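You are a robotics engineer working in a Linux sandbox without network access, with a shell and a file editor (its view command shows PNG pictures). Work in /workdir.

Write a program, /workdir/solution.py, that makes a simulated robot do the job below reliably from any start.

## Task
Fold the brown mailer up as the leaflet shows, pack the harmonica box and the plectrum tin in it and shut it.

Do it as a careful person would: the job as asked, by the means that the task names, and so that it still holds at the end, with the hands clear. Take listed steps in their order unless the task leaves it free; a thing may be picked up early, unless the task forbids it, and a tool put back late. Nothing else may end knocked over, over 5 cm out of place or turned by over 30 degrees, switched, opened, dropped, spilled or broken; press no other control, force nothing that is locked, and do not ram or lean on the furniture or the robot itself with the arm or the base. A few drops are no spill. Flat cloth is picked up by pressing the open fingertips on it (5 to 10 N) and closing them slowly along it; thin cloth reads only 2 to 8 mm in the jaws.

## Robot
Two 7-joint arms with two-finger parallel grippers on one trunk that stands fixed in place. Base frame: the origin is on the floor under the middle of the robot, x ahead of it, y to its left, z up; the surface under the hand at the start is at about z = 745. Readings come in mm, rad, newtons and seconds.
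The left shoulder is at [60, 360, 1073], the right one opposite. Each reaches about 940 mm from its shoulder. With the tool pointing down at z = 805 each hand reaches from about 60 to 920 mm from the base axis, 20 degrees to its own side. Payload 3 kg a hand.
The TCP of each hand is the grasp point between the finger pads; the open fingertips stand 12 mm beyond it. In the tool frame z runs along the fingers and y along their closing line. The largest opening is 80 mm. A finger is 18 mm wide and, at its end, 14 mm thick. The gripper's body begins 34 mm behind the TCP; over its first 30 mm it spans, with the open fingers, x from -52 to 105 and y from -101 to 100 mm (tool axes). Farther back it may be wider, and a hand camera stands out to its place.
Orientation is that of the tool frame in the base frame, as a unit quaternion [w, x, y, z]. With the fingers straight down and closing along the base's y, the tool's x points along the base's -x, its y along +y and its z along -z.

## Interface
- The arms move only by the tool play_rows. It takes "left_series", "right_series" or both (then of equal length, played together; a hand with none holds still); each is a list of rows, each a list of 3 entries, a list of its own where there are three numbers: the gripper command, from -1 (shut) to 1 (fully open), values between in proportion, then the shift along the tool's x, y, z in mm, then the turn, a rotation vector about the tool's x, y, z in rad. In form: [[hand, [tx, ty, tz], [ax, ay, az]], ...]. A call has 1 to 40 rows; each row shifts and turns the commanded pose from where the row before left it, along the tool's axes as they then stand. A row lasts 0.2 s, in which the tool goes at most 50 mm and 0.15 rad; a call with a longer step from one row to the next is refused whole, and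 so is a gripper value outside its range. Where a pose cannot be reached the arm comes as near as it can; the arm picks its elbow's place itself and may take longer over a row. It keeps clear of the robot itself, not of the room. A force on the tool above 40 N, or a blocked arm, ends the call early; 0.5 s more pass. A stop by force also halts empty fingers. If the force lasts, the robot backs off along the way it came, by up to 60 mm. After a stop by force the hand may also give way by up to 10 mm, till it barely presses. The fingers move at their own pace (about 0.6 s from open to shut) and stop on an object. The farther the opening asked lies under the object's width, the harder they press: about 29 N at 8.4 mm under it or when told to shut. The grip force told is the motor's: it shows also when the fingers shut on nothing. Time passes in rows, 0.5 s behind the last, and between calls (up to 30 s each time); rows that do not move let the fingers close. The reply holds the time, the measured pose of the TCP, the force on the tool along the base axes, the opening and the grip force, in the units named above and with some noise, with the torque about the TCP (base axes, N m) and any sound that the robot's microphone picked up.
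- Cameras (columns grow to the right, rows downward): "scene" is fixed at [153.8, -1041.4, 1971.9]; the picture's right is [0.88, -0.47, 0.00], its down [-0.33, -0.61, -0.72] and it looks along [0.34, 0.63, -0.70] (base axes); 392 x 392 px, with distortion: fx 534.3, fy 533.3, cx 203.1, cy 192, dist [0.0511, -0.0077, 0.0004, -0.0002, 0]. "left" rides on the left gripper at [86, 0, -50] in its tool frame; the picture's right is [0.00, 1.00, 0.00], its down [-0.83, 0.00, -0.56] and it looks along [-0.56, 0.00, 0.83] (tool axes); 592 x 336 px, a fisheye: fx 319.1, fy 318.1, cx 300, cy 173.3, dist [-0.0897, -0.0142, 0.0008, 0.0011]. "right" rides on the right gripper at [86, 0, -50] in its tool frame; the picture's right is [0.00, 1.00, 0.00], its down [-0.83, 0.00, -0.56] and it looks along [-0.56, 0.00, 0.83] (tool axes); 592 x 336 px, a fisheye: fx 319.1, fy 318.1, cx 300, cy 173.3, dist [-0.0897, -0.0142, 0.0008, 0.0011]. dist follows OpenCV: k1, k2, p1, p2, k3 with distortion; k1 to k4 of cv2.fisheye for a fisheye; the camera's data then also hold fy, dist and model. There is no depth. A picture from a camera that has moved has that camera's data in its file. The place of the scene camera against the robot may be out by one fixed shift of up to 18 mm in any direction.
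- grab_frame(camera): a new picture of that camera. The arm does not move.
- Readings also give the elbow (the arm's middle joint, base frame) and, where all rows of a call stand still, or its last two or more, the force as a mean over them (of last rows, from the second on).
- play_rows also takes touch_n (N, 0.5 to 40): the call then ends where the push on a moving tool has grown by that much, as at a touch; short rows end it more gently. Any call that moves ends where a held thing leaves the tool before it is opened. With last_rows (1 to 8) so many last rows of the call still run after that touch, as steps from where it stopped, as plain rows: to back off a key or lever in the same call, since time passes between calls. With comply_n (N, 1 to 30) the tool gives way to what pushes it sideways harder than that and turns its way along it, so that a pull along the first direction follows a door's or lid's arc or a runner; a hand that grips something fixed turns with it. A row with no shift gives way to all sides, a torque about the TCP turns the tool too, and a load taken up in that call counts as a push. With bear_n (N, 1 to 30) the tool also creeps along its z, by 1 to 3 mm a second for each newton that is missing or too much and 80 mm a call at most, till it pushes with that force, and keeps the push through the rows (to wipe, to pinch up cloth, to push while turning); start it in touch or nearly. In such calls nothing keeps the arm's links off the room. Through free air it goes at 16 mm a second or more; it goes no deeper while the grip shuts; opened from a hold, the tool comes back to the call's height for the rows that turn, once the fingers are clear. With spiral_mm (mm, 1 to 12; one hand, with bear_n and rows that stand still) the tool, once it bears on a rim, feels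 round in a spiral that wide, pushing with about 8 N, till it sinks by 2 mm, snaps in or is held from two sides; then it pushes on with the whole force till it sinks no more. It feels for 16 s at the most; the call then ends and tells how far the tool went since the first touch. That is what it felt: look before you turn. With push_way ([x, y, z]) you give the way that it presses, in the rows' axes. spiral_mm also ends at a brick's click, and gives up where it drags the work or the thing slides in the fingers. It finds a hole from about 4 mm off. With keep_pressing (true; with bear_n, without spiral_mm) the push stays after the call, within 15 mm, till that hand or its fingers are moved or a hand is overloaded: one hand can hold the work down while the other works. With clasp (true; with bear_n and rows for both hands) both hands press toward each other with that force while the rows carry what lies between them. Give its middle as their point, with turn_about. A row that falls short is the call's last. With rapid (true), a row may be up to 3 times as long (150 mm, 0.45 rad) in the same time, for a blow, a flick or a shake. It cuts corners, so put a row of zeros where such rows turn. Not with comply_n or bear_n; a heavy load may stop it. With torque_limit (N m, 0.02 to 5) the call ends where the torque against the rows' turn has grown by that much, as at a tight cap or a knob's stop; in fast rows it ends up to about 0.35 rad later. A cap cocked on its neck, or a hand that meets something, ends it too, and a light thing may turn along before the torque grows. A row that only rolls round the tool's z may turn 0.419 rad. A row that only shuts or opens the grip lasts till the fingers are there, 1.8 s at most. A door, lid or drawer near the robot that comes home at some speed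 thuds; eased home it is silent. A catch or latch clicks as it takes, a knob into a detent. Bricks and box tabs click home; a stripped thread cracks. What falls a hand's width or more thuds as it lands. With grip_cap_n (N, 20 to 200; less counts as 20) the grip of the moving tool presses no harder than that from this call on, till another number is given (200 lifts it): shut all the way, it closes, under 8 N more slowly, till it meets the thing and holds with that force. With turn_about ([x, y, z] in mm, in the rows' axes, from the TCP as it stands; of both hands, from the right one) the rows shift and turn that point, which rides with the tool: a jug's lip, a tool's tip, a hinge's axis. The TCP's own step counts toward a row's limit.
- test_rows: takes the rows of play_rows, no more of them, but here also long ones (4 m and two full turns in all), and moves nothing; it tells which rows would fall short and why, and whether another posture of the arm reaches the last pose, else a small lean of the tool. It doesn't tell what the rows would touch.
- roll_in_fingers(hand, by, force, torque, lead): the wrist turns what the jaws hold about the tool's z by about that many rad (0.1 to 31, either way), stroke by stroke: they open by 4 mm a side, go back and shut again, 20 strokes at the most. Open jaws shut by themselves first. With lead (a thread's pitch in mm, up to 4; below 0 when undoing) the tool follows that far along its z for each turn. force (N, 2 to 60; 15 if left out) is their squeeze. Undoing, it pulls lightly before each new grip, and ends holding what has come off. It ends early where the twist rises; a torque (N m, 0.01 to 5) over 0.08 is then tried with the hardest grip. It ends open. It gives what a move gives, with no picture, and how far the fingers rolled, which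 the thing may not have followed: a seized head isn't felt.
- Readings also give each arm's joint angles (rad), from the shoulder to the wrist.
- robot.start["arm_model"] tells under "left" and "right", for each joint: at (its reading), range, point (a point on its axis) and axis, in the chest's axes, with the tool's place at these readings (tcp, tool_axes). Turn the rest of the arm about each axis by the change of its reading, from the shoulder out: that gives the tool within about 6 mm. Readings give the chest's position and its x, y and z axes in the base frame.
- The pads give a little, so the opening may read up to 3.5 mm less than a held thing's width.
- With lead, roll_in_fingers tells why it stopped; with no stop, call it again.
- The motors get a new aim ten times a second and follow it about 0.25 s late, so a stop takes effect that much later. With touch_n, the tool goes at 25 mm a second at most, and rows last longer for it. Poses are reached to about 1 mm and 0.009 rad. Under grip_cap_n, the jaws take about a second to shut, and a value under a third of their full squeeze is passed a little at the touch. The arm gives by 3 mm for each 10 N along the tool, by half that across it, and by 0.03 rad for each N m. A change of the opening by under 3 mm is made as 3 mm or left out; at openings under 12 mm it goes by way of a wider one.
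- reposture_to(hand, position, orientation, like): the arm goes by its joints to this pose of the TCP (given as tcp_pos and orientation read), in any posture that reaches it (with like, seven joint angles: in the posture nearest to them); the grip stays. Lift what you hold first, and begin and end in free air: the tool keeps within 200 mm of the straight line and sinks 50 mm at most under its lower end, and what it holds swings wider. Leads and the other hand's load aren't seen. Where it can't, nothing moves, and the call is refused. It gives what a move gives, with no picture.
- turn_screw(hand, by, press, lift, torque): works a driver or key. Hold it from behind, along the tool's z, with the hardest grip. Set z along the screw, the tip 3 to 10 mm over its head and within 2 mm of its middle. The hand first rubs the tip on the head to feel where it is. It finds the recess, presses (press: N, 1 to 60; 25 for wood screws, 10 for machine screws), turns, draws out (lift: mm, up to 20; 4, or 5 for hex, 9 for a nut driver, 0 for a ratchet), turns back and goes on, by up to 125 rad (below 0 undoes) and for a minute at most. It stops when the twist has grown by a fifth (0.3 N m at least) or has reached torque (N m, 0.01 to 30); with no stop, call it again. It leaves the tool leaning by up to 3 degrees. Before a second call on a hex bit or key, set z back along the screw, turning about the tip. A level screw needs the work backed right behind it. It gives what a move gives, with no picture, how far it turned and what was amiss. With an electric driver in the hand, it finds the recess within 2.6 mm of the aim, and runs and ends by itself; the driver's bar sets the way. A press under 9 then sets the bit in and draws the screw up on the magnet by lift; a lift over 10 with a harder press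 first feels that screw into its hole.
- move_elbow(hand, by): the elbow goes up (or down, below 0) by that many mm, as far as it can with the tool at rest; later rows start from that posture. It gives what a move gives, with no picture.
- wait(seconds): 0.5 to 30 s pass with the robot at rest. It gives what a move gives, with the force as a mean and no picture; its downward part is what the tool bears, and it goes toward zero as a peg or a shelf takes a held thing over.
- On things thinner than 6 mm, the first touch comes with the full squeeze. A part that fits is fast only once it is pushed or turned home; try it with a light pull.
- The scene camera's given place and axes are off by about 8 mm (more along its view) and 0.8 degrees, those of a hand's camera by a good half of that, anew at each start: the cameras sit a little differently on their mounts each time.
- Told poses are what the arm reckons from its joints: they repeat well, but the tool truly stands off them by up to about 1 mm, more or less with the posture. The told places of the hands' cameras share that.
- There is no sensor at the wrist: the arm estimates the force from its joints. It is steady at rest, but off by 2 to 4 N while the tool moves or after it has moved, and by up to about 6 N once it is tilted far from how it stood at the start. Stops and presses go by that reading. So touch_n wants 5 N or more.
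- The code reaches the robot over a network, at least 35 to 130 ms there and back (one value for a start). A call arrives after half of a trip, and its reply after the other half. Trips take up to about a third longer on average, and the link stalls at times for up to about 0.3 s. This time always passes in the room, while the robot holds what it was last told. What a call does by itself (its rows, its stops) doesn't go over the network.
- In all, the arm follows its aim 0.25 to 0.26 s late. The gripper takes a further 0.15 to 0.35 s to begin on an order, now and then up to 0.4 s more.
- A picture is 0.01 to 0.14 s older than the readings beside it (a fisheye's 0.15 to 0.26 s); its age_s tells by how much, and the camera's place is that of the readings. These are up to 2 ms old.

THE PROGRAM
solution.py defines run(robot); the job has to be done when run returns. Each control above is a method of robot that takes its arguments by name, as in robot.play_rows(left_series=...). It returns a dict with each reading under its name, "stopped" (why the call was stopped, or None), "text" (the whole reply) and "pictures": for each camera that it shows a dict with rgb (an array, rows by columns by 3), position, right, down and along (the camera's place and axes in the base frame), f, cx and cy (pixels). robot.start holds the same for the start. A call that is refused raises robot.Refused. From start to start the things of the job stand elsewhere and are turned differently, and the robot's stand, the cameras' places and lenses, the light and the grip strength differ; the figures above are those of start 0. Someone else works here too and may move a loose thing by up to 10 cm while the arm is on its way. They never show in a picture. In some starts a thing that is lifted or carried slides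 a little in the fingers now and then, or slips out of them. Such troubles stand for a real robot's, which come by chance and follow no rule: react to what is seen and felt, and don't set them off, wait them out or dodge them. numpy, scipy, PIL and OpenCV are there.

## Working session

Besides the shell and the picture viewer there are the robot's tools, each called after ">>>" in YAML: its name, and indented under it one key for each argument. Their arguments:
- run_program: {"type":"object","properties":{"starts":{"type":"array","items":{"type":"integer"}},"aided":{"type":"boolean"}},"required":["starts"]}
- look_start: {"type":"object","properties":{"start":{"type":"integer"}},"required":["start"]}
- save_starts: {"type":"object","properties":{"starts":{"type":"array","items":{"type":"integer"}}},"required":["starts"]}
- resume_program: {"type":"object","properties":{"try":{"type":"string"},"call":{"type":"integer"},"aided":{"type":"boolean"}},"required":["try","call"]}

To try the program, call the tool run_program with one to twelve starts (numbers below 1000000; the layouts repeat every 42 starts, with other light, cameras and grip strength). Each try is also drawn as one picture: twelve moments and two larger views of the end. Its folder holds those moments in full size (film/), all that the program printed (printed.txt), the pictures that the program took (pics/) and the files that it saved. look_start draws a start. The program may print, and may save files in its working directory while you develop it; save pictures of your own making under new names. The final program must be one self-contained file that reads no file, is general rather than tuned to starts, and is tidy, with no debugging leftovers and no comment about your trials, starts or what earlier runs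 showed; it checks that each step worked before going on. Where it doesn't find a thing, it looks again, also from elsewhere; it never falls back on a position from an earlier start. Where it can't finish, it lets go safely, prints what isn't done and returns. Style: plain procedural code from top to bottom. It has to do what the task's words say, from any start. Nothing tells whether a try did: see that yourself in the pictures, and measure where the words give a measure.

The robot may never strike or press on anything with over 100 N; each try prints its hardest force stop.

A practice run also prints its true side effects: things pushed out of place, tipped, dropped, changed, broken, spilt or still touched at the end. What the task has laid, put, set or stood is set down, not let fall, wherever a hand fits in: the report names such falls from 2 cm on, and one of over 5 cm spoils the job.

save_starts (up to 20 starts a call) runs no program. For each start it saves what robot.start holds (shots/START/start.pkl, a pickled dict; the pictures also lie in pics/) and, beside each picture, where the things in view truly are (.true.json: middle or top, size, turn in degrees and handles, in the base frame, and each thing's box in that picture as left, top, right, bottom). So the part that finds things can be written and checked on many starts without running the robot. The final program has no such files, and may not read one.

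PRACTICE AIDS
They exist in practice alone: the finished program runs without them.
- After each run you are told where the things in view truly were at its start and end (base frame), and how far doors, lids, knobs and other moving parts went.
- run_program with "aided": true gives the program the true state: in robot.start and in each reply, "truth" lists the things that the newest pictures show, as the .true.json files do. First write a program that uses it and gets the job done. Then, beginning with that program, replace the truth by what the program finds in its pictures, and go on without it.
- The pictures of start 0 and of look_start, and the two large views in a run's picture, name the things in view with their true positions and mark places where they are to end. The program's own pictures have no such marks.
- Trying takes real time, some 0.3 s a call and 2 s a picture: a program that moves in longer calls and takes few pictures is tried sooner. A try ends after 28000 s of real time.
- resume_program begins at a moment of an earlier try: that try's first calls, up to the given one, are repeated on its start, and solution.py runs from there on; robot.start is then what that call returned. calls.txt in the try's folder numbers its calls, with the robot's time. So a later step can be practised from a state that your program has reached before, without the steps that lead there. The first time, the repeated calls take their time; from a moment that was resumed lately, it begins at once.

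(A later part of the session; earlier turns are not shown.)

```bash
cd /workdir; ls; ls x
```

```text
__pycache__
an
dev.py
dry.py
gd.py
geo.py
go
kin.py
lg
mk
oris.pkl
pics
runs
shots
solution.py
srch.py
srch2.py
srch3.py
start0
t1.py
v
x
e1.py
e2.py
e3.py
e4.py
e5.py
lib0.py
lib1.py
run.py
s1.py
s2.py
```

```bash
cd /workdir; cat x/lib1.py; echo ------; cat x/s1.py; echo ------; cat x/s2.py
```

```text
import numpy as np, pickle, re
from scipy.spatial.transform import Rotation as Rot
A = np.array
np.set_printoptions(suppress=True, precision=1)
def print(*a):
    with open('log.txt', 'a') as f: f.write(' '.join(str(x) for x in a) + '\n')
def mat(q): return Rot.from_quat([q[1], q[2], q[3], q[0]]).as_matrix()
def quat(R):
    q = Rot.from_matrix(R).as_quat(); return [float(q[3]), float(q[0]), float(q[1]), float(q[2])]
def rx(a): return Rot.from_euler('x', a, degrees=True).as_matrix()
def ry(a): return Rot.from_euler('y', a, degrees=True).as_matrix()
def rz(a): return Rot.from_euler('z', a, degrees=True).as_matrix()
def ori(az, pitch=0, roll=0):
    """az: direction of the camera side (tool x) in the mailer frame; pitch>0 leans the body toward the camera side; roll>0 leans it toward tool +y"""
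    return rz(az) @ np.diag([1., -1, -1]) @ ry(-pitch) @ rx(roll)
class G: pass
def init(robot):
    G.rec = []; G.robot = robot; G.r = robot.start; G.T = {}; G.pics = []; G.cmd = {}; G.grip = {}
    note(robot.start)
    for h in ('left', 'right'):
        sync(h); G.grip[h] = G.r[h + '_grip_width'] / 40 - 1
def sync(h): G.cmd[h] = (A(G.r[h + '_tcp_pos']), mat(G.r[h + '_orientation']))
def note(r):
    if 'left_tcp_pos' in r: G.r = r
    for t in r.get('truth', []): G.T[t['name'].replace('brown mailer ', '')] = t
def frame(c=None, yaw=None):
    t = G.T['brown mailer']
    G.o = A(list((t['centre'] if c is None else c)[:2]) + [745.]); G.yaw = t['yaw'] if yaw is None else yaw; G.R = rz(G.yaw)
def loc(p): return G.R.T @ (A(p) - G.o)
G.sg = 1
def W(p, R, tip=(0, 0, 12), g=None, v=None):
    if G.sg < 0:
        p = A(p, float) * [-1, 1, 1]; R = np.diag([-1., 1, 1]) @ R @ np.diag([1., -1, 1]); tip = A(tip, float) * [1, -1, 1]
    return dict(p=G.o + G.R @ (A(p, float) - R @ A(tip, float)), R=G.R @ R, g=g, v=v)
def gw(w): return w / 40 - 1
def plan(h, ws, v):
    p, R = G.cmd[h]; g = G.grip[h]; segs = []
    for w in ws:
        vv = w['v'] or v
        n = max(1, np.linalg.norm(w['p'] - p) / (vv * .2), Rot.from_matrix(R.T @ w['R']).magnitude() / min(.14, vv * .2 / 150))
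        segs.append(int(np.ceil(n - 1e-6))); p, R = w['p'], w['R']
    return segs
def move(left=None, right=None, v=200, hold=0, say=None, soft=False, **kw):
    if G.sg < 0: left, right = right, left
    ws = {h: ([w] if isinstance(w, dict) else w) for h, w in (('left', left), ('right', right)) if w is not None}
    segs = {h: plan(h, ws[h], v) for h in ws}
    if len(ws) == 2 and len(ws['left']) == len(ws['right']):
        m = [max(a, b) for a, b in zip(segs['left'], segs['right'])]; segs = dict(left=m, right=m)
    rows = {}
    for h in ws:
        p, R = G.cmd[h]; g = G.grip[h]; rows[h] = []
        for w, n in zip(ws[h], segs[h]):
            if w['g'] is not None: g = gw(w['g'])
            rv = Rot.from_matrix(R.T @ w['R']).as_rotvec()
            for i in range(n):
                Ri = R @ Rot.from_rotvec(rv * i / n).as_matrix()
                rows[h].append([float(g), (Ri.T @ (w['p'] - p) / n).tolist(), (rv / n).tolist()])
            p, R = w['p'], w['R']
        G.cmd[h] = (p, R); G.grip[h] = g
    N = max(len(r) for r in rows.values()) + hold
    for h in rows: rows[h] += [[float(G.grip[h]), [0, 0, 0], [0, 0, 0]]] * (N - len(rows[h]))
    for i in range(0, N, 40):
        r = G.robot.play_rows(**{h + '_series': rows[h][i:i + 40] for h in rows}, **kw); note(r)
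        extra = [l for l in r['text'].split('\n') if not l.startswith(('left_', 'right_', 'chest', 'time_s', 'left joints', 'right joints', 'stops so far'))]
        if any(extra): print('   !!', [re.sub(r'out of reach, approached as far as the arm can|the arm would|\(1 is at the shoulder.*?\)', '', e)[:100] for e in extra])
        if r['stopped'] or any('out of reach' in k for k in r):
            if not soft: status('stopped ' + (say or ''), list(ws)); raise Stop(str(r['stopped'])[:60])
            for h in rows: sync(h)
            break
    if say is not None: status(say, list(ws))
    return r
def status(say='', hands=('left', 'right')):
    s = '%d %.0fs %s' % (len(G.rec), G.r['time_s'], say)
    for h in hands:
        e = G.R.T @ (A(G.r[h + '_tcp_pos']) - G.cmd[h][0]); F = G.R.T @ A(G.r[h + '_wrist_force']); w = G.r[h + '_grip_width']
        s += ' |%s F%d,%d,%d' % (h[0], *np.round(F))
        if np.linalg.norm(e) > 2.5: s += ' e%d,%d,%d' % tuple(np.round(e))
        if abs(w - 40 * G.grip[h] - 40) > 1.2: s += ' w%.1f' % w
    if len(hands) and abs(G.r['left_elbow'][1]) + abs(G.r['right_elbow'][1]) < 520: s += ' elb%d,%d' % (G.r['left_elbow'][1], G.r['right_elbow'][1])
    a = now(); old = G.rec[-1]['ang'] if G.rec else {}
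    s += ' > ' + ' '.join('%s=%.0f' % (k, a[k]) for k in a if abs(a[k] - old.get(k, 0)) > 1.5)
    m = G.T['brown mailer']; c = loc(m['centre']) - [0, 0, 1]; dy = (m['yaw'] - G.yaw + 180) % 360 - 180
    if np.abs(c).max() > 1.6 or abs(dy) > 1 or m['tilt'] > 1: s += ' M%d,%d,%d y%d t%d' % (*np.round(c), dy, m['tilt'])
    G.rec.append(dict(say=say, ang=a, T=dict(G.T), o=G.o, R=G.R, r={k: v for k, v in G.r.items() if k.startswith(('left', 'right', 'time'))}))
    print(s)
SH = {'front wall': 'F', 'back wall': 'B', 'left front ear': 'lfe', 'right front ear': 'rfe', 'left back ear': 'lbe', 'right back ear': 'rbe', 'left outer wall': 'lo', 'left wall top': 'lt', 'left inner wall': 'li', 'right outer wall': 'ro', 'right wall top': 'rt', 'right inner wall': 'ri', 'lid': 'L', 'left lid wing': 'lw', 'right lid wing': 'rw', 'tuck flap': 'T'}
def now(): return {SH[k]: G.T[k]['now'] for k in SH if k in G.T}
def ang(k):
    if G.sg < 0 and k[0] in 'lr': k = {'l': 'r', 'r': 'l'}[k[0]] + k[1:]
    return now()[k]
def need(k, lo, hi):
    if not lo <= ang(k) <= hi: raise Stop('%s=%.0f not in %d..%d' % (k, ang(k), lo, hi))
class Stop(Exception): pass
def snap(c='scene'):
    r = G.robot.grab_frame(camera=c); note(r); G.pics.append(r['pictures'][c]); return r['pictures'][c]
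def wait(s): note(G.robot.wait(seconds=s))
def variant():
    x = G.robot.start['pictures']['scene']['position'][0]
    return int(np.argmin(np.abs(A([153.2, 234.1, 169.7, -116.5, 273.0, 258.9, 242.8]) - x)))
def real(h): return h if G.sg > 0 else {'left': 'right', 'right': 'left'}[h]
def here(h, d=(0, 0, 0), g=None, v=None):
    p, R = G.cmd[real(h)]; return dict(p=p + G.R @ (A(d, float) * [G.sg, 1, 1]), R=R, g=g, v=v)
def stages(robot, todo):
    init(robot); frame()
    try:
        for f, sg in todo:
            G.sg = sg; frame(); f(); print('#### end', f.__name__, sg, 't=%.1f' % G.r['time_s'], ' '.join('%s=%.0f' % kv for kv in now().items() if abs(kv[1]) > 1))
    except Stop as e:
        print('STOP', e); snap()
    finally:
        pickle.dump(G.rec, open('rec.pkl', 'wb'))
def cs(a): return np.cos(np.radians(a)), np.sin(np.radians(a))
def overview(h='left'):
    o = 'right' if h == 'left' else 'left'; sg = 1 if h == 'left' else -1
    move(**{h: W([0, -110, 300], ori(-90)), o: W([sg * 380, -50, 300], ori(-90))}, hold=1); snap(h)
def shove(x):
    d = x - G.T['brown mailer']['centre'][0]; H = ori(-90); s = 1 if d < 0 else -1
    def both(y, z, v=None): return [W([k * 185, y, z], H, g=20, v=v) for k in (-1, 1)]
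    def go(*ps, **kw): move([p[0] for p in ps], [p[1] for p in ps], **kw)
    go(both(s * 70, 60), both(s * 70, 6), hold=1); y = s * 60.5 + d
    go(both(s * 70, .6, 12), both(y, .6, 80), both(y + s * 8, 2), both(y + s * 8, 70)); frame()
def press(h, pts, R, f=15, z=3, g=None, say='hold', **other):
    x, y = pts[-1][:2]
    move(**{h: [W(p, R, g=g) for p in pts] + [W([x, y, z + 7], R, g=g)]}, **other, hold=1); move(**{h: W([x, y, z + .5], R)}, v=11); move(**{h: here(h)}, hold=3, bear_n=f, keep_pressing=True, say=say); sync(real(h))
def elbow(h, by=150):
    h = real(h); a = A(G.r[h + '_elbow']); t = G.r['time_s']
    try: note(G.robot.move_elbow(hand=h, by=by))
    except G.robot.Refused as e: print('refused', e)
    print('   elbow', h, a, A(G.r[h + '_elbow']), '%.1fs' % (G.r['time_s'] - t))
def home(h, w):
    h = real(h); t = G.r['time_s']
    note(G.robot.reposture_to(hand=h, position=w['p'].tolist(), orientation=quat(w['R']), like=[-.4, .6, .7, 2.2, -.5, .6, .7])); sync(h)
    print('   home', h, np.round(G.r[h + '_joint angles'], 1), A(G.r[h + '_elbow']), '%.1fs' % (G.r['time_s'] - t))
------
EDGE = 280
def look(): overview()
def pull(): shove(EDGE + 78); status('pulled')
def peg(t, x=54, dz=0, v=None):
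    c, s = cs(t); off = np.interp(t, [15, 90, 120, 170], [9, 10, 10, 2]); r = 203
    return W([x, 56.5 + r * c + off * s, 1.5 + r * s - off * c + dz], ori(-90, 0, np.interp(t, [115, 165], [-62, -15])), (0, -40, 12), g=80, v=v)
def edge():
    H = ori(-90)
    move([W([-30, -108, 70], H, g=10), W([-30, -108, 8], H), W([-30, -108, -9], H, v=30)], [W([220, 200, 160], H), peg(14, 110, 30), peg(14, 100)], hold=1, say='seesaw')
    move(right=peg(14, v=60), say='under')
    move([W([-30, -108, 8], H, v=40), W([-30, -108, 35], H)], say='down')
    press('left', [[-15, -15, 35]], ori(-90, -5), g=80)
    move(right=[peg(t, v=120) for t in (30, 45, 60, 75)], say='B'); need('B', 55, 85)
    move(right=[peg(50), peg(30), peg(18), peg(18, 100), peg(18, 150, 40)], hold=1, say='B off')
def back():
    H = ori(-90, -3); d = np.clip(490, EDGE + 78, EDGE + 185) - G.T['brown mailer']['centre'][0]
    move([here('left', (0, 0, 12), v=60), W([0, 36, 9], H, g=80)], hold=1)
    move([W([0, 38, 2.8], H, v=15), W([0, 50 + d, 2.8], H, v=70), W([0, 46 + d, 2.8], H, v=40), W([0, 40 + d, 20], H, v=60), W([-20, 10 + d, 70], ori(-90))], hold=1, say='pushed')
def wall(t, x, g, r=50, dz=0, v=None, lean=0, face=None):
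    c, s = cs(t); return W([x, -56.5 - r * c, 1.5 + r * s + dz], rx(90 - (face or t)) @ ori(0 if x > 0 else 180, lean), (0, 0, 0), g=g, v=v)
def front():
    H = ori(-90); b = ang('B'); c, s = cs(b); p = A([40, 56.5 - 163 * c, 1.5 + 163 * s]); R = rx(32) @ ori(0); u = -R[:, 2]
    def Q(d, g, v=None): return W(p + u * d, R, (0, 0, 0), g=g, v=v)
    move([W([-40, 100, 60], H, g=80), W([-40, 98, 45 * np.tan(np.radians(b)) + 14], H), W([-40, 102, 4.5], H, v=40), W([-40, 102, 60], H), W([-200, 60, 120], H)], [W([220, 0, 190], ori(-45)), W([120, -120, 190], ori(0, 0, 20)), Q(70, 60)], say='tipped')
    move(right=[Q(0, 60, 80)], say='in'); move(right=Q(0, 0), hold=4, say='grip')
    move(right=[wall(62, 40, 0, dz=6), wall(75, 40, 0, dz=3), wall(90, 40, 0, dz=3)], v=80, hold=1, say='F90')
    move(right=[wall(t, 40, 0, dz=3) for t in (105, 115, 125)], v=100, hold=1, say='F125')
    move(right=[wall(t, 40, 0, dz=2) for t in (105, 85, 66)], v=150)
    move(right=wall(66, 40, 40, dz=2), hold=3, say='open')
    move(right=[wall(66, 40, 40, 110), W([200, -60, 170], ori(-30))], say='F off'); need('F', 55, 75)
def flap_hold(**other):
    press('left', [[-200, 0, 110], [-195, 0, 40]], ori(180, 15), g=70, **other)
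def over_b():
    t0 = ang('B') - 7
    flap_hold(right=[W([260, 100, 200], ori(-90)), peg(t0, 120, 30), peg(t0, 100)])
    move(right=peg(t0), v=60, say='under')
    for ts in ((35, 50, 65, 80, 95, 110), (125, 140), (146,), (152,)):
        move(right=[peg(t, v=150) for t in ts], hold=1, say='to %d' % ts[-1])
    move(right=[peg(t) for t in (140, 125, 110, 95, 80, 65)] + [peg(65, 170)], hold=1, say='B off'); need('B', 60, 105)
def ear_pose(side, th, e, r, o, d=38, off=0, v=None):
    c, s = cs(th); w = A([0, side * c, s]); m = A([0, -side * s, c]); c, s = cs(e); u = A([c, 0, 0]) + s * m; n = c * m - A([s, 0, 0]); R = ori(*o)
    V = A([[x, y, 12] for x in (-8.8, 8.8) for y in (-40, -53.2)]) @ R.T; h = V @ n; k = np.average(V, 0, np.exp((h - h.max()) / 2))
    p = A([85, side * 56.5, 1.5]) + r * w + d * u - k + n * (k @ n - h.max() - 1.5 - off)
    return W(p + w * max(0, 10 - (HULL @ R.T + p)[:, 2].min()) / w[2], R, (0, 0, 0), g=80, v=v)
HULL = A([[x, s * y, z] for s in (-1, 1) for x, y, z in ((9, 53, 12), (-9, 53, 12), (22, 100, -34), (-22, 100, -34), (29, 100, -48), (-29, 100, -48), (105, 22, -40))])
def ear_b():
    b = 67
    T = ((0, 24, (0, 30, -17)), (15, 22, (-15, 30, -20)), (30, 20, (-30, 28, -27)), (45, 17, (-45, 22, -30)), (60, 15, (-60, 20, -31)), (75, 15, (-68, 16, -34)), (90, 15, (-76, 10, -38)), (105, 15, (-85, 4, -41)), (120, 15, (-94, 0, -43)), (135, 14, (-105, 0, -43)), (155, 14, (-115, 0, -43)), (176, 15, (-122, 0, -43)))
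    def P(i, **k): return ear_pose(1, b + 8 * cs(T[i][0])[0], *T[i], **k)
    move(right=[W([300, 80, 150], ori(-45, 15)), ear_pose(1, b, *T[0], d=110, off=10), ear_pose(1, b, *T[0], d=70, off=10), ear_pose(1, b, *T[0], off=10, v=80)], say='behind')
    for a, z in ((0, 5), (5, 9), (9, 12)):
        move(right=[P(i, v=90) for i in range(a, z)], hold=1, say='ear %d' % T[z - 1][0])
    move(right=[P(i, off=2) for i in range(10, 3, -1)] + [P(4, off=12), W([220, 20, 130], ori(-90, 0, -20))], v=120, hold=1, say='ear off'); need('rbe', 55, 110)
def ear_f():
    b = ang('F')
    T = ((0, 24, (-135, 0, -32)), (15, 22, (-135, -4, -30)), (30, 20, (-130, -8, -30)), (45, 17, (-120, -14, -30)), (60, 15, (-110, -12, -30)), (75, 15, (-105, -10, -30)), (90, 15, (-105, -10, -30)), (105, 15, (-105, -10, -30)), (120, 15, (-105, -10, -25)), (135, 14, (-105, -10, -20)), (150, 14, (-105, -10, -18)))
    def P(i, **k): return ear_pose(-1, b + 8 * cs(T[i][0])[0], *T[i], **k)
    move(right=[W([240, -80, 120], ori(-120, 0, -25)), ear_pose(-1, b, *T[0], d=100, off=10), ear_pose(-1, b, *T[0], off=10, v=80)], say='before')
    for a, z in ((0, 5), (5, 9), (9, 11)):
        move(right=[P(i, v=90) for i in range(a, z)], hold=1, say='ear %d' % T[z - 1][0])
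    move(right=[P(i, off=2) for i in range(9, 3, -1)] + [P(4, off=12), W([220, -20, 130], ori(-90, 0, -20))], v=120, hold=1, say='ear off'); need('rfe', 55, 110)
def swap():
    move([here('left', (0, 0, 0)), W([-260, -20, 140], ori(-120, 5))], [here('right', (0, 0, 80), v=100), W([280, 0, 150], ori(-90))]); flap_hold()
------
def push_b():
    def Q(t, x=40, dz=0): return peg(t, x, dz)
    move(right=[W([260, 100, 200], ori(-90)), Q(45, 150), Q(45, 54)]); move(right=[Q(t, 54) for t in (60, 80, 96)], hold=1, v=120, say='B up')
    move(right=[Q(t, 54) for t in (80, 60)] + [Q(60, 170), W([260, 0, 180], ori(-90))], hold=1, say='B off')
LEAN = 12
def FG(t, g=0, dz=.5, v=None, r=31, **k): return wall(t, -64, g, r=r, dz=dz, lean=LEAN, v=v, **k)
def hold_f():
    home('left', W([-260, 0, 180], ori(-90)))
    move([W([-160, -30, 170], ori(-135, 10)), FG(72, 70, r=50, dz=70, face=82), FG(72, 70, r=50, dz=-2, face=82, v=80), FG(82, 24, r=50, v=60), FG(82, 10, r=38, v=60)], hold=1, say='at F')
    for r in (34, 32, 30): move(FG(82, 10, r=r, v=20), hold=2, say='r%d' % r)
    move(FG(82, r=30), hold=4, say='grip')
    move(right=[here('right', (0, 0, 60), v=100), W([280, 0, 150], ori(-90))]); home('right', W([280, 0, 150], ori(-90)))
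    move(right=[W([260, 100, 200], ori(-90)), peg(45, 150), peg(45)]); move(right=[peg(t) for t in (60, 80, 95)], hold=1, v=120, say='B up')
    move(FG(92, r=30, v=30), hold=1, say='F92')
    move(right=[peg(t) for t in (80, 60)] + [peg(60, 170), W([260, 0, 180], ori(-90))], hold=1, say='B off'); snap('right'); need('B', 80, 100)
def tilted(w, a, v=None):
    c = G.o + G.R @ A([-88 * G.sg, 0, 0.]); Q = G.R @ ry(-a * G.sg) @ G.R.T
    return dict(p=c + Q @ (w['p'] - c), R=Q @ w['R'], g=None, v=v)
RY = 3
def flap(t, r=116, v=None):
    c, s = cs(t); off = 1.5 + 14 * max(0, cs(60 - t)[1])
    return W([88 + r * c + off * s, RY, 1.5 + r * s - off * c], ori(-90, 4, -30), (0, 13.2, 12), g=0, v=v)
def roll_up():
    move(tilted(FG(92, r=30), 15, 40), [flap(25, 190), flap(19, 145)], hold=1, say='tilt')
    move(right=flap(19, v=60), say='under')
    move(FG(92, r=30, v=40), hold=1, say='down')
    for ts in ((30, 45), (60, 75, 90)): move(right=[flap(t, v=100) for t in ts], hold=1, say='up %d' % ts[-1])
def roll_over():
    def O(f, r, lean, g=46, v=None):
        c, s = cs(f); c2, s2 = cs(f / 2); R = ori(-90, 2, -lean); n = A([c, 0, s]); V = A([[0, g / 2, 12], [0, g / 2 + 13.2, 12]])
        h = V @ R.T @ n; tip = np.average(V, 0, np.exp(-(h - h.min()) / 1.5))
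        return W(A([88 - 6.5 * s2 - r * s, RY, 65 + 6.5 * c2 + r * c]) + n * (1.5 + tip @ R.T @ n - h.min()), R, tip, g=g, v=v)
    move(right=[O(0, 46, 30, g) for g in (12, 24, 36, 46)], v=60)
    for q in (((15, 44, 30), (30, 43, 28), (45, 42, 26)), ((60, 42, 24), (75, 41, 22), (90, 38, 20)), ((105, 37, 16), (120, 40, 10)), ((135, 46, 4, 42),)):
        move(right=[O(*k) for k in q], v=60, hold=1, say='over %d' % q[-1][0])
    def C(z, g, x=None, v=None): return W([91 - g / 2 if x is None else x, RY, z], ori(-90, 1), g=g, v=v)
    for z, g in ((30, 34), (28, 26), (27, 18)): move(right=C(z, g), v=30, hold=2, say='close %d' % g)
    if abs(G.r[real('right') + '_grip_width'] - 18) > 4: raise Stop('jam')
    move(right=C(27, 4, 84.8), v=20, hold=5, say='pinch')
    move(right=C(27, 14, 84.8), v=20, hold=3, say='ease')
    for z in (24, 22, 20): move(right=C(z, 14, 84.8), v=15, hold=2, say='palm %d' % z)
    move(right=C(20, 4, 84.8), v=20, hold=5, say='pinch')
    move(right=C(22, 30, 84.8), hold=3, say='open')
    move(right=[C(100, 30, 84.8, 80), W([220, 0, 150], ori(-90))], say='off')
    move(here('left', g=30), hold=4, say='F free')
```

```bash
cd /workdir; cat geo.py; echo -----; cat go; cat lg; cat an; ls runs/032_start198 runs/032_start198/film; cat runs/032_start198/calls.txt | tail -50
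```

```text
"""offline geometry: blank model, hand model, clearances, drawing"""
import numpy as np, cv2
from scipy.spatial.transform import Rotation as Rot
A=lambda x: np.array(x,float)
def rx(a): return Rot.from_euler('x',a,degrees=True).as_matrix()
def ry(a): return Rot.from_euler('y',a,degrees=True).as_matrix()
def rz(a): return Rot.from_euler('z',a,degrees=True).as_matrix()
def cs(a): return np.cos(np.radians(a)),np.sin(np.radians(a))
def ori(az,pitch=0,roll=0): return rz(az)@np.diag([1.,-1,-1])@ry(-pitch)@rx(roll)
def rect(x0,x1,y0,y1): return [(x0,y0),(x1,y0),(x1,y1),(x0,y1)]
ear=[(85,59.5),(133,59.5),(136,62.5),(136,101),(112,116),(85,116)]
wing=[(77+d,122+46*(d/53)**2) for d in np.linspace(0,53,7)]+[(130,203),(77,222)]
tuck=[(-72,229.5),(72,229.5)]+[(52+20*cs(a)[0],266+20*cs(a)[1]) for a in (0,30,60,90)]+[(-52+20*cs(a)[0],266+20*cs(a)[1]) for a in (90,120,150,180)]
# name: parent, hinge point, axis, outline
PAN={'floor':(None,None,None,rect(-88,88,-56.5,56.5)),
 'F':('floor',(0,-56.5),(-1,0),rect(-85,85,-119,-56.5)),'B':('floor',(0,56.5),(1,0),rect(-85,85,56.5,120)),
 'L':('B',(0,120),(1,0),rect(-77,77,120,229.5)),'T':('L',(0,229.5),(1,0),tuck)}
for n,s in (('r',1),('l',-1)):
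    m=lambda P,t=1:[(s*x,t*y) for x,y in P]
    PAN[n+'fe']=('F',(85*s,0),(0,-s),m(ear,-1)); PAN[n+'be']=('B',(85*s,0),(0,-s),m(ear)); PAN[n+'w']=('L',(77*s,0),(0,-s),m(wing))
    PAN[n+'o']=('floor',(88*s,0),(0,-s),m(rect(88,151.5,-58,58))); PAN[n+'t']=(n+'o',(151.5*s,0),(0,-s),m(rect(151.5,158,-53,53)))
    PAN[n+'i']=(n+'t',(158*s,0),(0,-s),m([(158,-53),(218.3,-50),(218.3,50),(158,53)]))
def poses(ang):
    T={}
    for n,(par,h,ax,_) in PAN.items():
        if par is None: T[n]=(np.eye(3),A([0,0,1.5])); continue
        Q=Rot.from_rotvec(A([*ax,0])*np.radians(ang.get(n,0))).as_matrix(); h=A([*h,0]); R,t=T[par]
        T[n]=(R@Q,t+R@(h-Q@h))
    return T
def pt(ang,n,x,y,z=0): R,t=poses(ang)[n]; return R@A([x,y,z])+t
def hexa(x,y0,y1,z,x2=None,y02=None,y12=None):
    a=[(x[0],y0,z[0]),(x[1],y0,z[0]),(x[1],y1,z[0]),(x[0],y1,z[0])]
    x2=x2 or x; y02=y0 if y02 is None else y02; y12=y1 if y12 is None else y12
    return A(a+[(x2[0],y02,z[1]),(x2[1],y02,z[1]),(x2[1],y12,z[1]),(x2[0],y12,z[1])])
FACES=[(0,1,2,3),(4,5,6,7),(0,1,5,4),(1,2,6,5),(2,3,7,6),(3,0,4,7)]
def parts(g):
    h=g/2; P={}
    for n,s in (('+',1),('-',-1)):
        P['tip'+n]=hexa((-8.8,8.8),s*h,s*(h+13.2),(12,-6))
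        P['fl'+n]=hexa((-8.8,8.8),s*h,s*(h+14),(-6,-20),(-10.5,10.5),s*h,s*(h+26))
        P['ba'+n]=hexa((-10.5,10.5),s*h,s*(h+26),(-20,-34))
    P['body']=hexa((-22,22),-100,100,(-34,-48),(-29,29)); P['body2']=hexa((-29,29),-101,101,(-48,-100)); P['box']=hexa((-52,-28),-17,17,(-40,-85))
    P['cam']=hexa((75,105),-22,22,(-40,-75)); P['brk']=hexa((28,85),-15,15,(-60,-100))
    P['wr']=hexa((-40,40),-40,40,(-100,-150)); P['wr2']=hexa((-48,48),-48,48,(-150,-260))
    return P
_c={}
def cloud(g):
    g=round(g,1)
    if g not in _c:
        out={}
        for n,V in parts(g).items():
            pts=[]; st=2 if n[:2] in('ti','fl','ba') else 4
            for f in FACES:
                a,b,c,d=V[list(f)]; u=np.linspace(0,1,int(np.linalg.norm(b-a)/st)+2)[:,None,None]; v=np.linspace(0,1,int(np.linalg.norm(d-a)/st)+2)[None,:,None]
                pts.append(((a*(1-u)+b*u)*(1-v)+(d*(1-u)+c*u)*v).reshape(-1,3))
            out[n]=np.vstack(pts)
        _c[g]=out
    return _c[g]
def H(p,R,tip=(0,0,12),g=80): return (A(p)-R@A(tip),R,g)
def polyd(P,poly):
    poly=A(poly); a=poly; b=np.roll(poly,-1,0); e=b-a; d=P[:,None]-a
    t=np.clip((d*e).sum(-1)/(e*e).sum(-1),0,1); dist=np.linalg.norm(d-t[...,None]*e,axis=-1).min(1)
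    cr=e[:,0]*d[...,1]-e[:,1]*d[...,0]
    return np.where((cr>=0).all(1)|(cr<=0).all(1),0,dist)
def clear(hand,ang,lim=8,other=None):
    p,R,g=hand; T=poses(ang); out={}
    for n,C in cloud(g).items():
        C=C@R.T+p
        if C[:,2].min()<lim: out[n,'table']=C[:,2].min()
        for k,(Q,t) in T.items():
            L=(C-t)@Q; poly=A(PAN[k][3]); lo,hi=poly.min(0)-lim,poly.max(0)+lim
            L=L[(np.abs(L[:,2])<lim+1.5)&(L[:,0]>lo[0])&(L[:,0]<hi[0])&(L[:,1]>lo[1])&(L[:,1]<hi[1])]
            if len(L):
                d2=polyd(L[:,:2],poly); dz=np.abs(L[:,2])-1.5
                d=np.where(d2>0,np.hypot(d2,np.maximum(dz,0)),dz).min()
                if d<lim: out[n,k]=d
    return out
def handgap(h1,h2):
    from scipy.spatial import cKDTree
    C=[np.vstack(list(cloud(g).values()))[::3]@R.T+p for p,R,g in (h1,h2)]
    return cKDTree(C[0]).query(C[1])[0].min()
def show(tag,hand,ang,lim=8,other=None):
    c=clear(hand,ang,lim); s=' '.join('%s/%s=%.0f'%(*k,v) for k,v in sorted(c.items(),key=lambda x:x[1]))
    if other is not None: s+=' | gap %.0f'%handgap(hand,other)
    print(tag,s)
def draw(hands,ang,az=-60,el=25,sc=1.0,size=(380,330),c=(20,20,90)):
    V=rz(-az-90); V=rx(el-90)@V
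    polys=[]
    for k,(Q,t) in poses(ang).items():
        poly=A(PAN[k][3]); m=poly.mean(0)
        for a,b in zip(poly,np.roll(poly,-1,0)):
            for w0,w1 in ((0,.5),(.5,1)):
                tri=A([m+(a-m)*w0,m+(a-m)*w1,m+(b-m)*w1,m+(b-m)*w0]); polys.append((np.c_[tri,np.zeros(4)]@Q.T+t,(215,170,110),[1] if w1==1 else [],Q[:,2]))
    for (p,R,g),col in zip(hands,((120,160,255),(120,220,140))):
        for n,Vv in parts(g).items():
            Vv=Vv@R.T+p
            for f in FACES:
                q=Vv[list(f)]; nn=np.cross(q[1]-q[0],q[3]-q[0]); polys.append((q,col,[0,1,2,3],nn/np.linalg.norm(nn)))
    im=np.full((size[1],size[0],3),255,np.uint8); zb=np.full(im.shape[:2],-1e9); yy,xx=np.mgrid[:size[1],:size[0]]
    for q,col,ed,nn in polys:
        s=(q-A(c))@V.T; uv=np.c_[size[0]/2+s[:,0]*sc,size[1]/2-s[:,1]*sc]; n=V@nn
        m=np.zeros(im.shape[:2],np.uint8); cv2.fillPoly(m,[np.round(uv).astype(np.int32)],1)
        for e in ed: cv2.line(m,tuple(np.round(uv[e]).astype(int)),tuple(np.round(uv[(e+1)%4]).astype(int)),2)
        z=np.full(zb.shape,s[:,2].mean()) if abs(n[2])<.05 else s[0,2]-(n[0]*((xx-size[0]/2)/sc-s[0,0])+n[1]*((size[1]/2-yy)/sc-s[0,1]))/n[2]
        z=np.clip(z,s[:,2].min(),s[:,2].max())+(m==2)*1.5
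        k=(m>0)&(z>zb); zb[k]=z[k]; im[k]=A(col)*(.55+.45*abs(n@A([.3,.6,.74]))); im[k&(m==2)]=40
    return im
-----
#!/bin/bash
# go stage[-] ... : build solution.py that runs these stages (trailing - = mirrored)
L=""; for s in "$@"; do if [[ $s == *- ]]; then L="$L(${s%-}, -1), "; else L="$L($s, 1), "; fi; done
cat /workdir/x/lib1.py /workdir/x/s?.py > /workdir/solution.py; echo "def run(robot): stages(robot, [$L])" >> /workdir/solution.py
python3 -c "import ast;ast.parse(open('/workdir/solution.py').read())"
#!/usr/bin/env python3
import sys,glob,re
a=sys.argv[1:]
ds=sorted(glob.glob('/workdir/runs/*'))
if a and not a[0].isdigit(): sel=[d for d in ds if a[0] in d]
else:
    last=ds[-1].split('/')[-1][:3]
    sel=[d for d in ds if d.split('/')[-1].startswith(last)]
    if a: sel=[d for d in sel if d.endswith('start'+a[0])]
for d in sel:
    print('==',d)
    try: print(open(d+'/log.txt').read())
    except Exception as e: print(e)
    try: print(''.join(open(d+'/printed.txt').readlines()[-8:]))
    except Exception: pass
#!/usr/bin/env python3
"""an RUN i [j...]: post-hoc clearances of recorded states; an RUN -d az el i j ...: draw"""
import sys,glob,pickle; sys.path.insert(0,'/workdir')
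from geo import *; import dev
d=[x for x in sorted(glob.glob('/workdir/runs/*')) if sys.argv[1] in x][-1]; rec=pickle.load(open(d+'/rec.pkl','rb'))
def mat(q): return Rot.from_quat([q[1],q[2],q[3],q[0]]).as_matrix()
def state(i):
    s=rec[i]; m=s['T']['brown mailer']; Q=rz(m['yaw']); T=s['T']
    if m['tilt']>0 and all(k in T for k in ('front wall','left outer wall')):
        ex=Q[:,0]; a=A(T['front wall']['axis']); b=A(T['left outer wall']['axis']); a*=np.sign(a@Q[:,0]); b*=np.sign(b@Q[:,1]); u,_,vt=np.linalg.svd(np.c_[a,b,np.cross(a,b)]); Q=u@vt
    o=A(m['centre'])+[0,0,.5]-Q@A([0,0,1.5])
    return [(Q.T@(A(s['r'][h+'_tcp_pos'])-o),Q.T@mat(s['r'][h+'_orientation']),max(0,round(s['r'][h+'_grip_width']))) for h in ('left','right')],s['ang']
a=sys.argv[2:]
if a[0]=='-d':
    ims=[]
    for i in map(int,a[3:]):
        hs,ang=state(i); im=draw(hs,ang,float(a[1]),float(a[2]),size=(340,300),c=(20,0,80),sc=.9); cv2.putText(im,'%d %s'%(i,rec[i]['say']),(3,14),0,.45,(255,0,0)); ims.append(im)
    dev.save('a',dev.grid(ims,3))
else:
    for i in map(int,a):
        hs,ang=state(i)
        for n,h in zip('LR',hs): show('%d %s %s'%(i,n,np.round(h[0]+h[1][:,2]*12)),h,ang,5,hs[0] if n=='R' else None)
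runs/032_start198:
calls.txt
film
film.png
log.txt
pics
printed.txt
rec.pkl
solution.py

runs/032_start198/film:
00_112s.png
01_120s.png
02_129s.png
03_136s.png
04_148s.png
05_157s.png
06_166s.png
07_175s.png
08_185s.png
09_195s.png
10_207s.png
11_207s.png
48 104.1 s play_rows
49 107.8 s play_rows
50 110.8 s play_rows
51 112.0 s play_rows
52 113.4 s play_rows
53 117.1 s play_rows
54 120.1 s play_rows
55 122.5 s play_rows
56 124.5 s play_rows
57 129.5 s play_rows
58 132.5 s play_rows
59 134.7 s play_rows
60 136.3 s play_rows
61 137.5 s play_rows
62 141.0 s play_rows
63 142.8 s reposture_to
64 147.9 s play_rows
65 149.1 s play_rows
66 150.2 s play_rows
67 151.4 s play_rows
68 153.2 s play_rows
69 156.8 s play_rows
70 159.7 s reposture_to
71 163.0 s play_rows
72 165.6 s play_rows
73 167.4 s play_rows
74 171.3 s play_rows
75 171.3 s grab_frame
76 173.3 s play_rows
77 174.5 s play_rows
78 176.3 s play_rows
79 177.9 s play_rows
80 179.9 s play_rows
81 181.2 s play_rows
82 182.8 s play_rows
83 184.6 s play_rows
84 186.0 s play_rows
85 187.5 s play_rows
86 188.8 s play_rows
87 190.5 s play_rows
88 192.2 s play_rows
89 194.0 s play_rows
90 195.4 s play_rows
91 196.6 s play_rows
92 197.7 s play_rows
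93 198.9 s play_rows
94 200.9 s play_rows
95 202.3 s play_rows
96 204.7 s play_rows
97 207.1 s play_rows
```

```bash
cd /workdir; cat runs/032_start198/log.txt | tail -60; cat runs/032_start198/printed.txt | tail -20
```

```text
0 117s behind |l F0,-1,0 > F=52 B=59 rfe=87 rbe=83
1 120s ear 60 |l F-2,0,0 > B=79 lbe=59
2 122s ear 120 |l F-1,-1,0 > B=68 lbe=122 L=6
3 124s ear 176 |l F0,-2,1 elb296,-166 > B=55 lbe=172
4 130s ear off |l F0,0,0 elb346,-166 > lbe=89
#### end ear_b -1 t=129.5 F=52 B=55 rfe=87 lbe=89 rbe=83 L=6
5 132s before |l F0,-1,0 elb264,-166 > 
6 135s ear 60 |l F-1,-2,1 elb322,-164 > F=69 lfe=56
7 136s ear 120 |l F-1,-1,1 elb292,-164 > F=56 lfe=124
8 138s ear 150 |l F0,-1,0 elb261,-164 > F=54 lfe=154
9 141s ear off |l F0,-1,0 elb335,-164 > lfe=78
#### end ear_f -1 t=141.0 F=54 B=55 lfe=78 rfe=87 lbe=89 rbe=83 L=6
   home left [ 0.  -0.1  0.2  2.6  0.   0.7  0.2] [  97.1  343.  1397.1] 1.8s
10 148s at F |l F0,-2,1 elb261,-163 > F=76
11 149s r34 |l F-2,-1,1 elb259,-163 > 
12 150s r32 |l F0,-2,1 elb260,-163 > 
13 151s r30 |l F0,-3,4 elb259,-163 > 
14 153s grip |l F0,2,2 w2.9 elb258,-163 > F=81
   home right [ 0.  -0.1  0.2  2.7  0.   0.6  0.2] [ 105.  -344.1 1396. ] 2.9s
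15 166s B up |r F2,1,1 > B=90
16 167s F92 |l F0,-1,4 w2.9 > F=91
17 171s B off |r F-1,0,0 > B=84
#### end hold_f 1 t=171.3 F=91 B=84 lfe=78 rfe=87 lbe=89 rbe=83 L=6 T=1
18 173s tilt |l F1,-3,7 w2.9 |r F1,0,1 > lo=14 M-3,0,22 y-1 t14
19 174s under |r F1,1,1 >  M-3,0,22 y-1 t14
20 176s down |l F0,-1,7 w2.9 > lo=1 ro=15 rt=8 ri=7
21 178s up 45 |r F1,0,1 > ro=37
22 180s up 90 |r F1,1,1 > rfe=89 rbe=88 ro=85 rt=7 ri=6
#### end roll_up 1 t=179.9 F=91 B=83 lfe=78 rfe=89 lbe=89 rbe=88 ro=85 rt=7 ri=6 L=6 T=1
23 183s over 45 |r F2,1,3 > rbe=90 ro=90 rt=28 ri=14
24 185s over 90 |r F1,1,3 > rt=71 ri=12
25 186s over 120 |r F1,-1,3 > rt=83 ri=31
26 188s over 135 |r F0,1,2 elb272,-237 > rt=88 ri=43
27 189s close 34 |r F-1,0,1 elb272,-229 > rt=90 ri=56
28 190s close 26 |r F1,1,1 elb272,-230 > ri=64
29 192s close 18 |r F-1,-1,0 w20.2 elb272,-233 > rt=89 ri=75
30 194s pinch |r F-1,-2,3 w15.8 elb271,-236 > rt=78 ri=92 M2,0,1 y0 t0
31 195s ease |r F-1,-1,2 w16.1 elb271,-232 > 
32 197s palm 24 |r F1,-1,8 e-1,0,4 w16.1 elb272,-232 > 
33 198s palm 22 |r F-2,-2,9 e-1,0,5 w16.3 elb271,-231 > 
34 199s palm 20 |r F-2,-2,10 e-1,0,5 w16.6 elb271,-231 > 
35 201s pinch |r F3,-2,11 e1,0,5 w9.4 elb272,-231 > rt=70 ri=110
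36 202s open |r F0,0,0 elb271,-231 > 
37 205s off |r F-1,0,0 > 
38 207s F free |l F-1,-1,1 > F=82
#### end roll_over 1 t=207.1 F=82 B=83 lfe=78 rfe=90 lbe=89 rbe=90 ro=90 rt=70 ri=109 L=6 T=1
```

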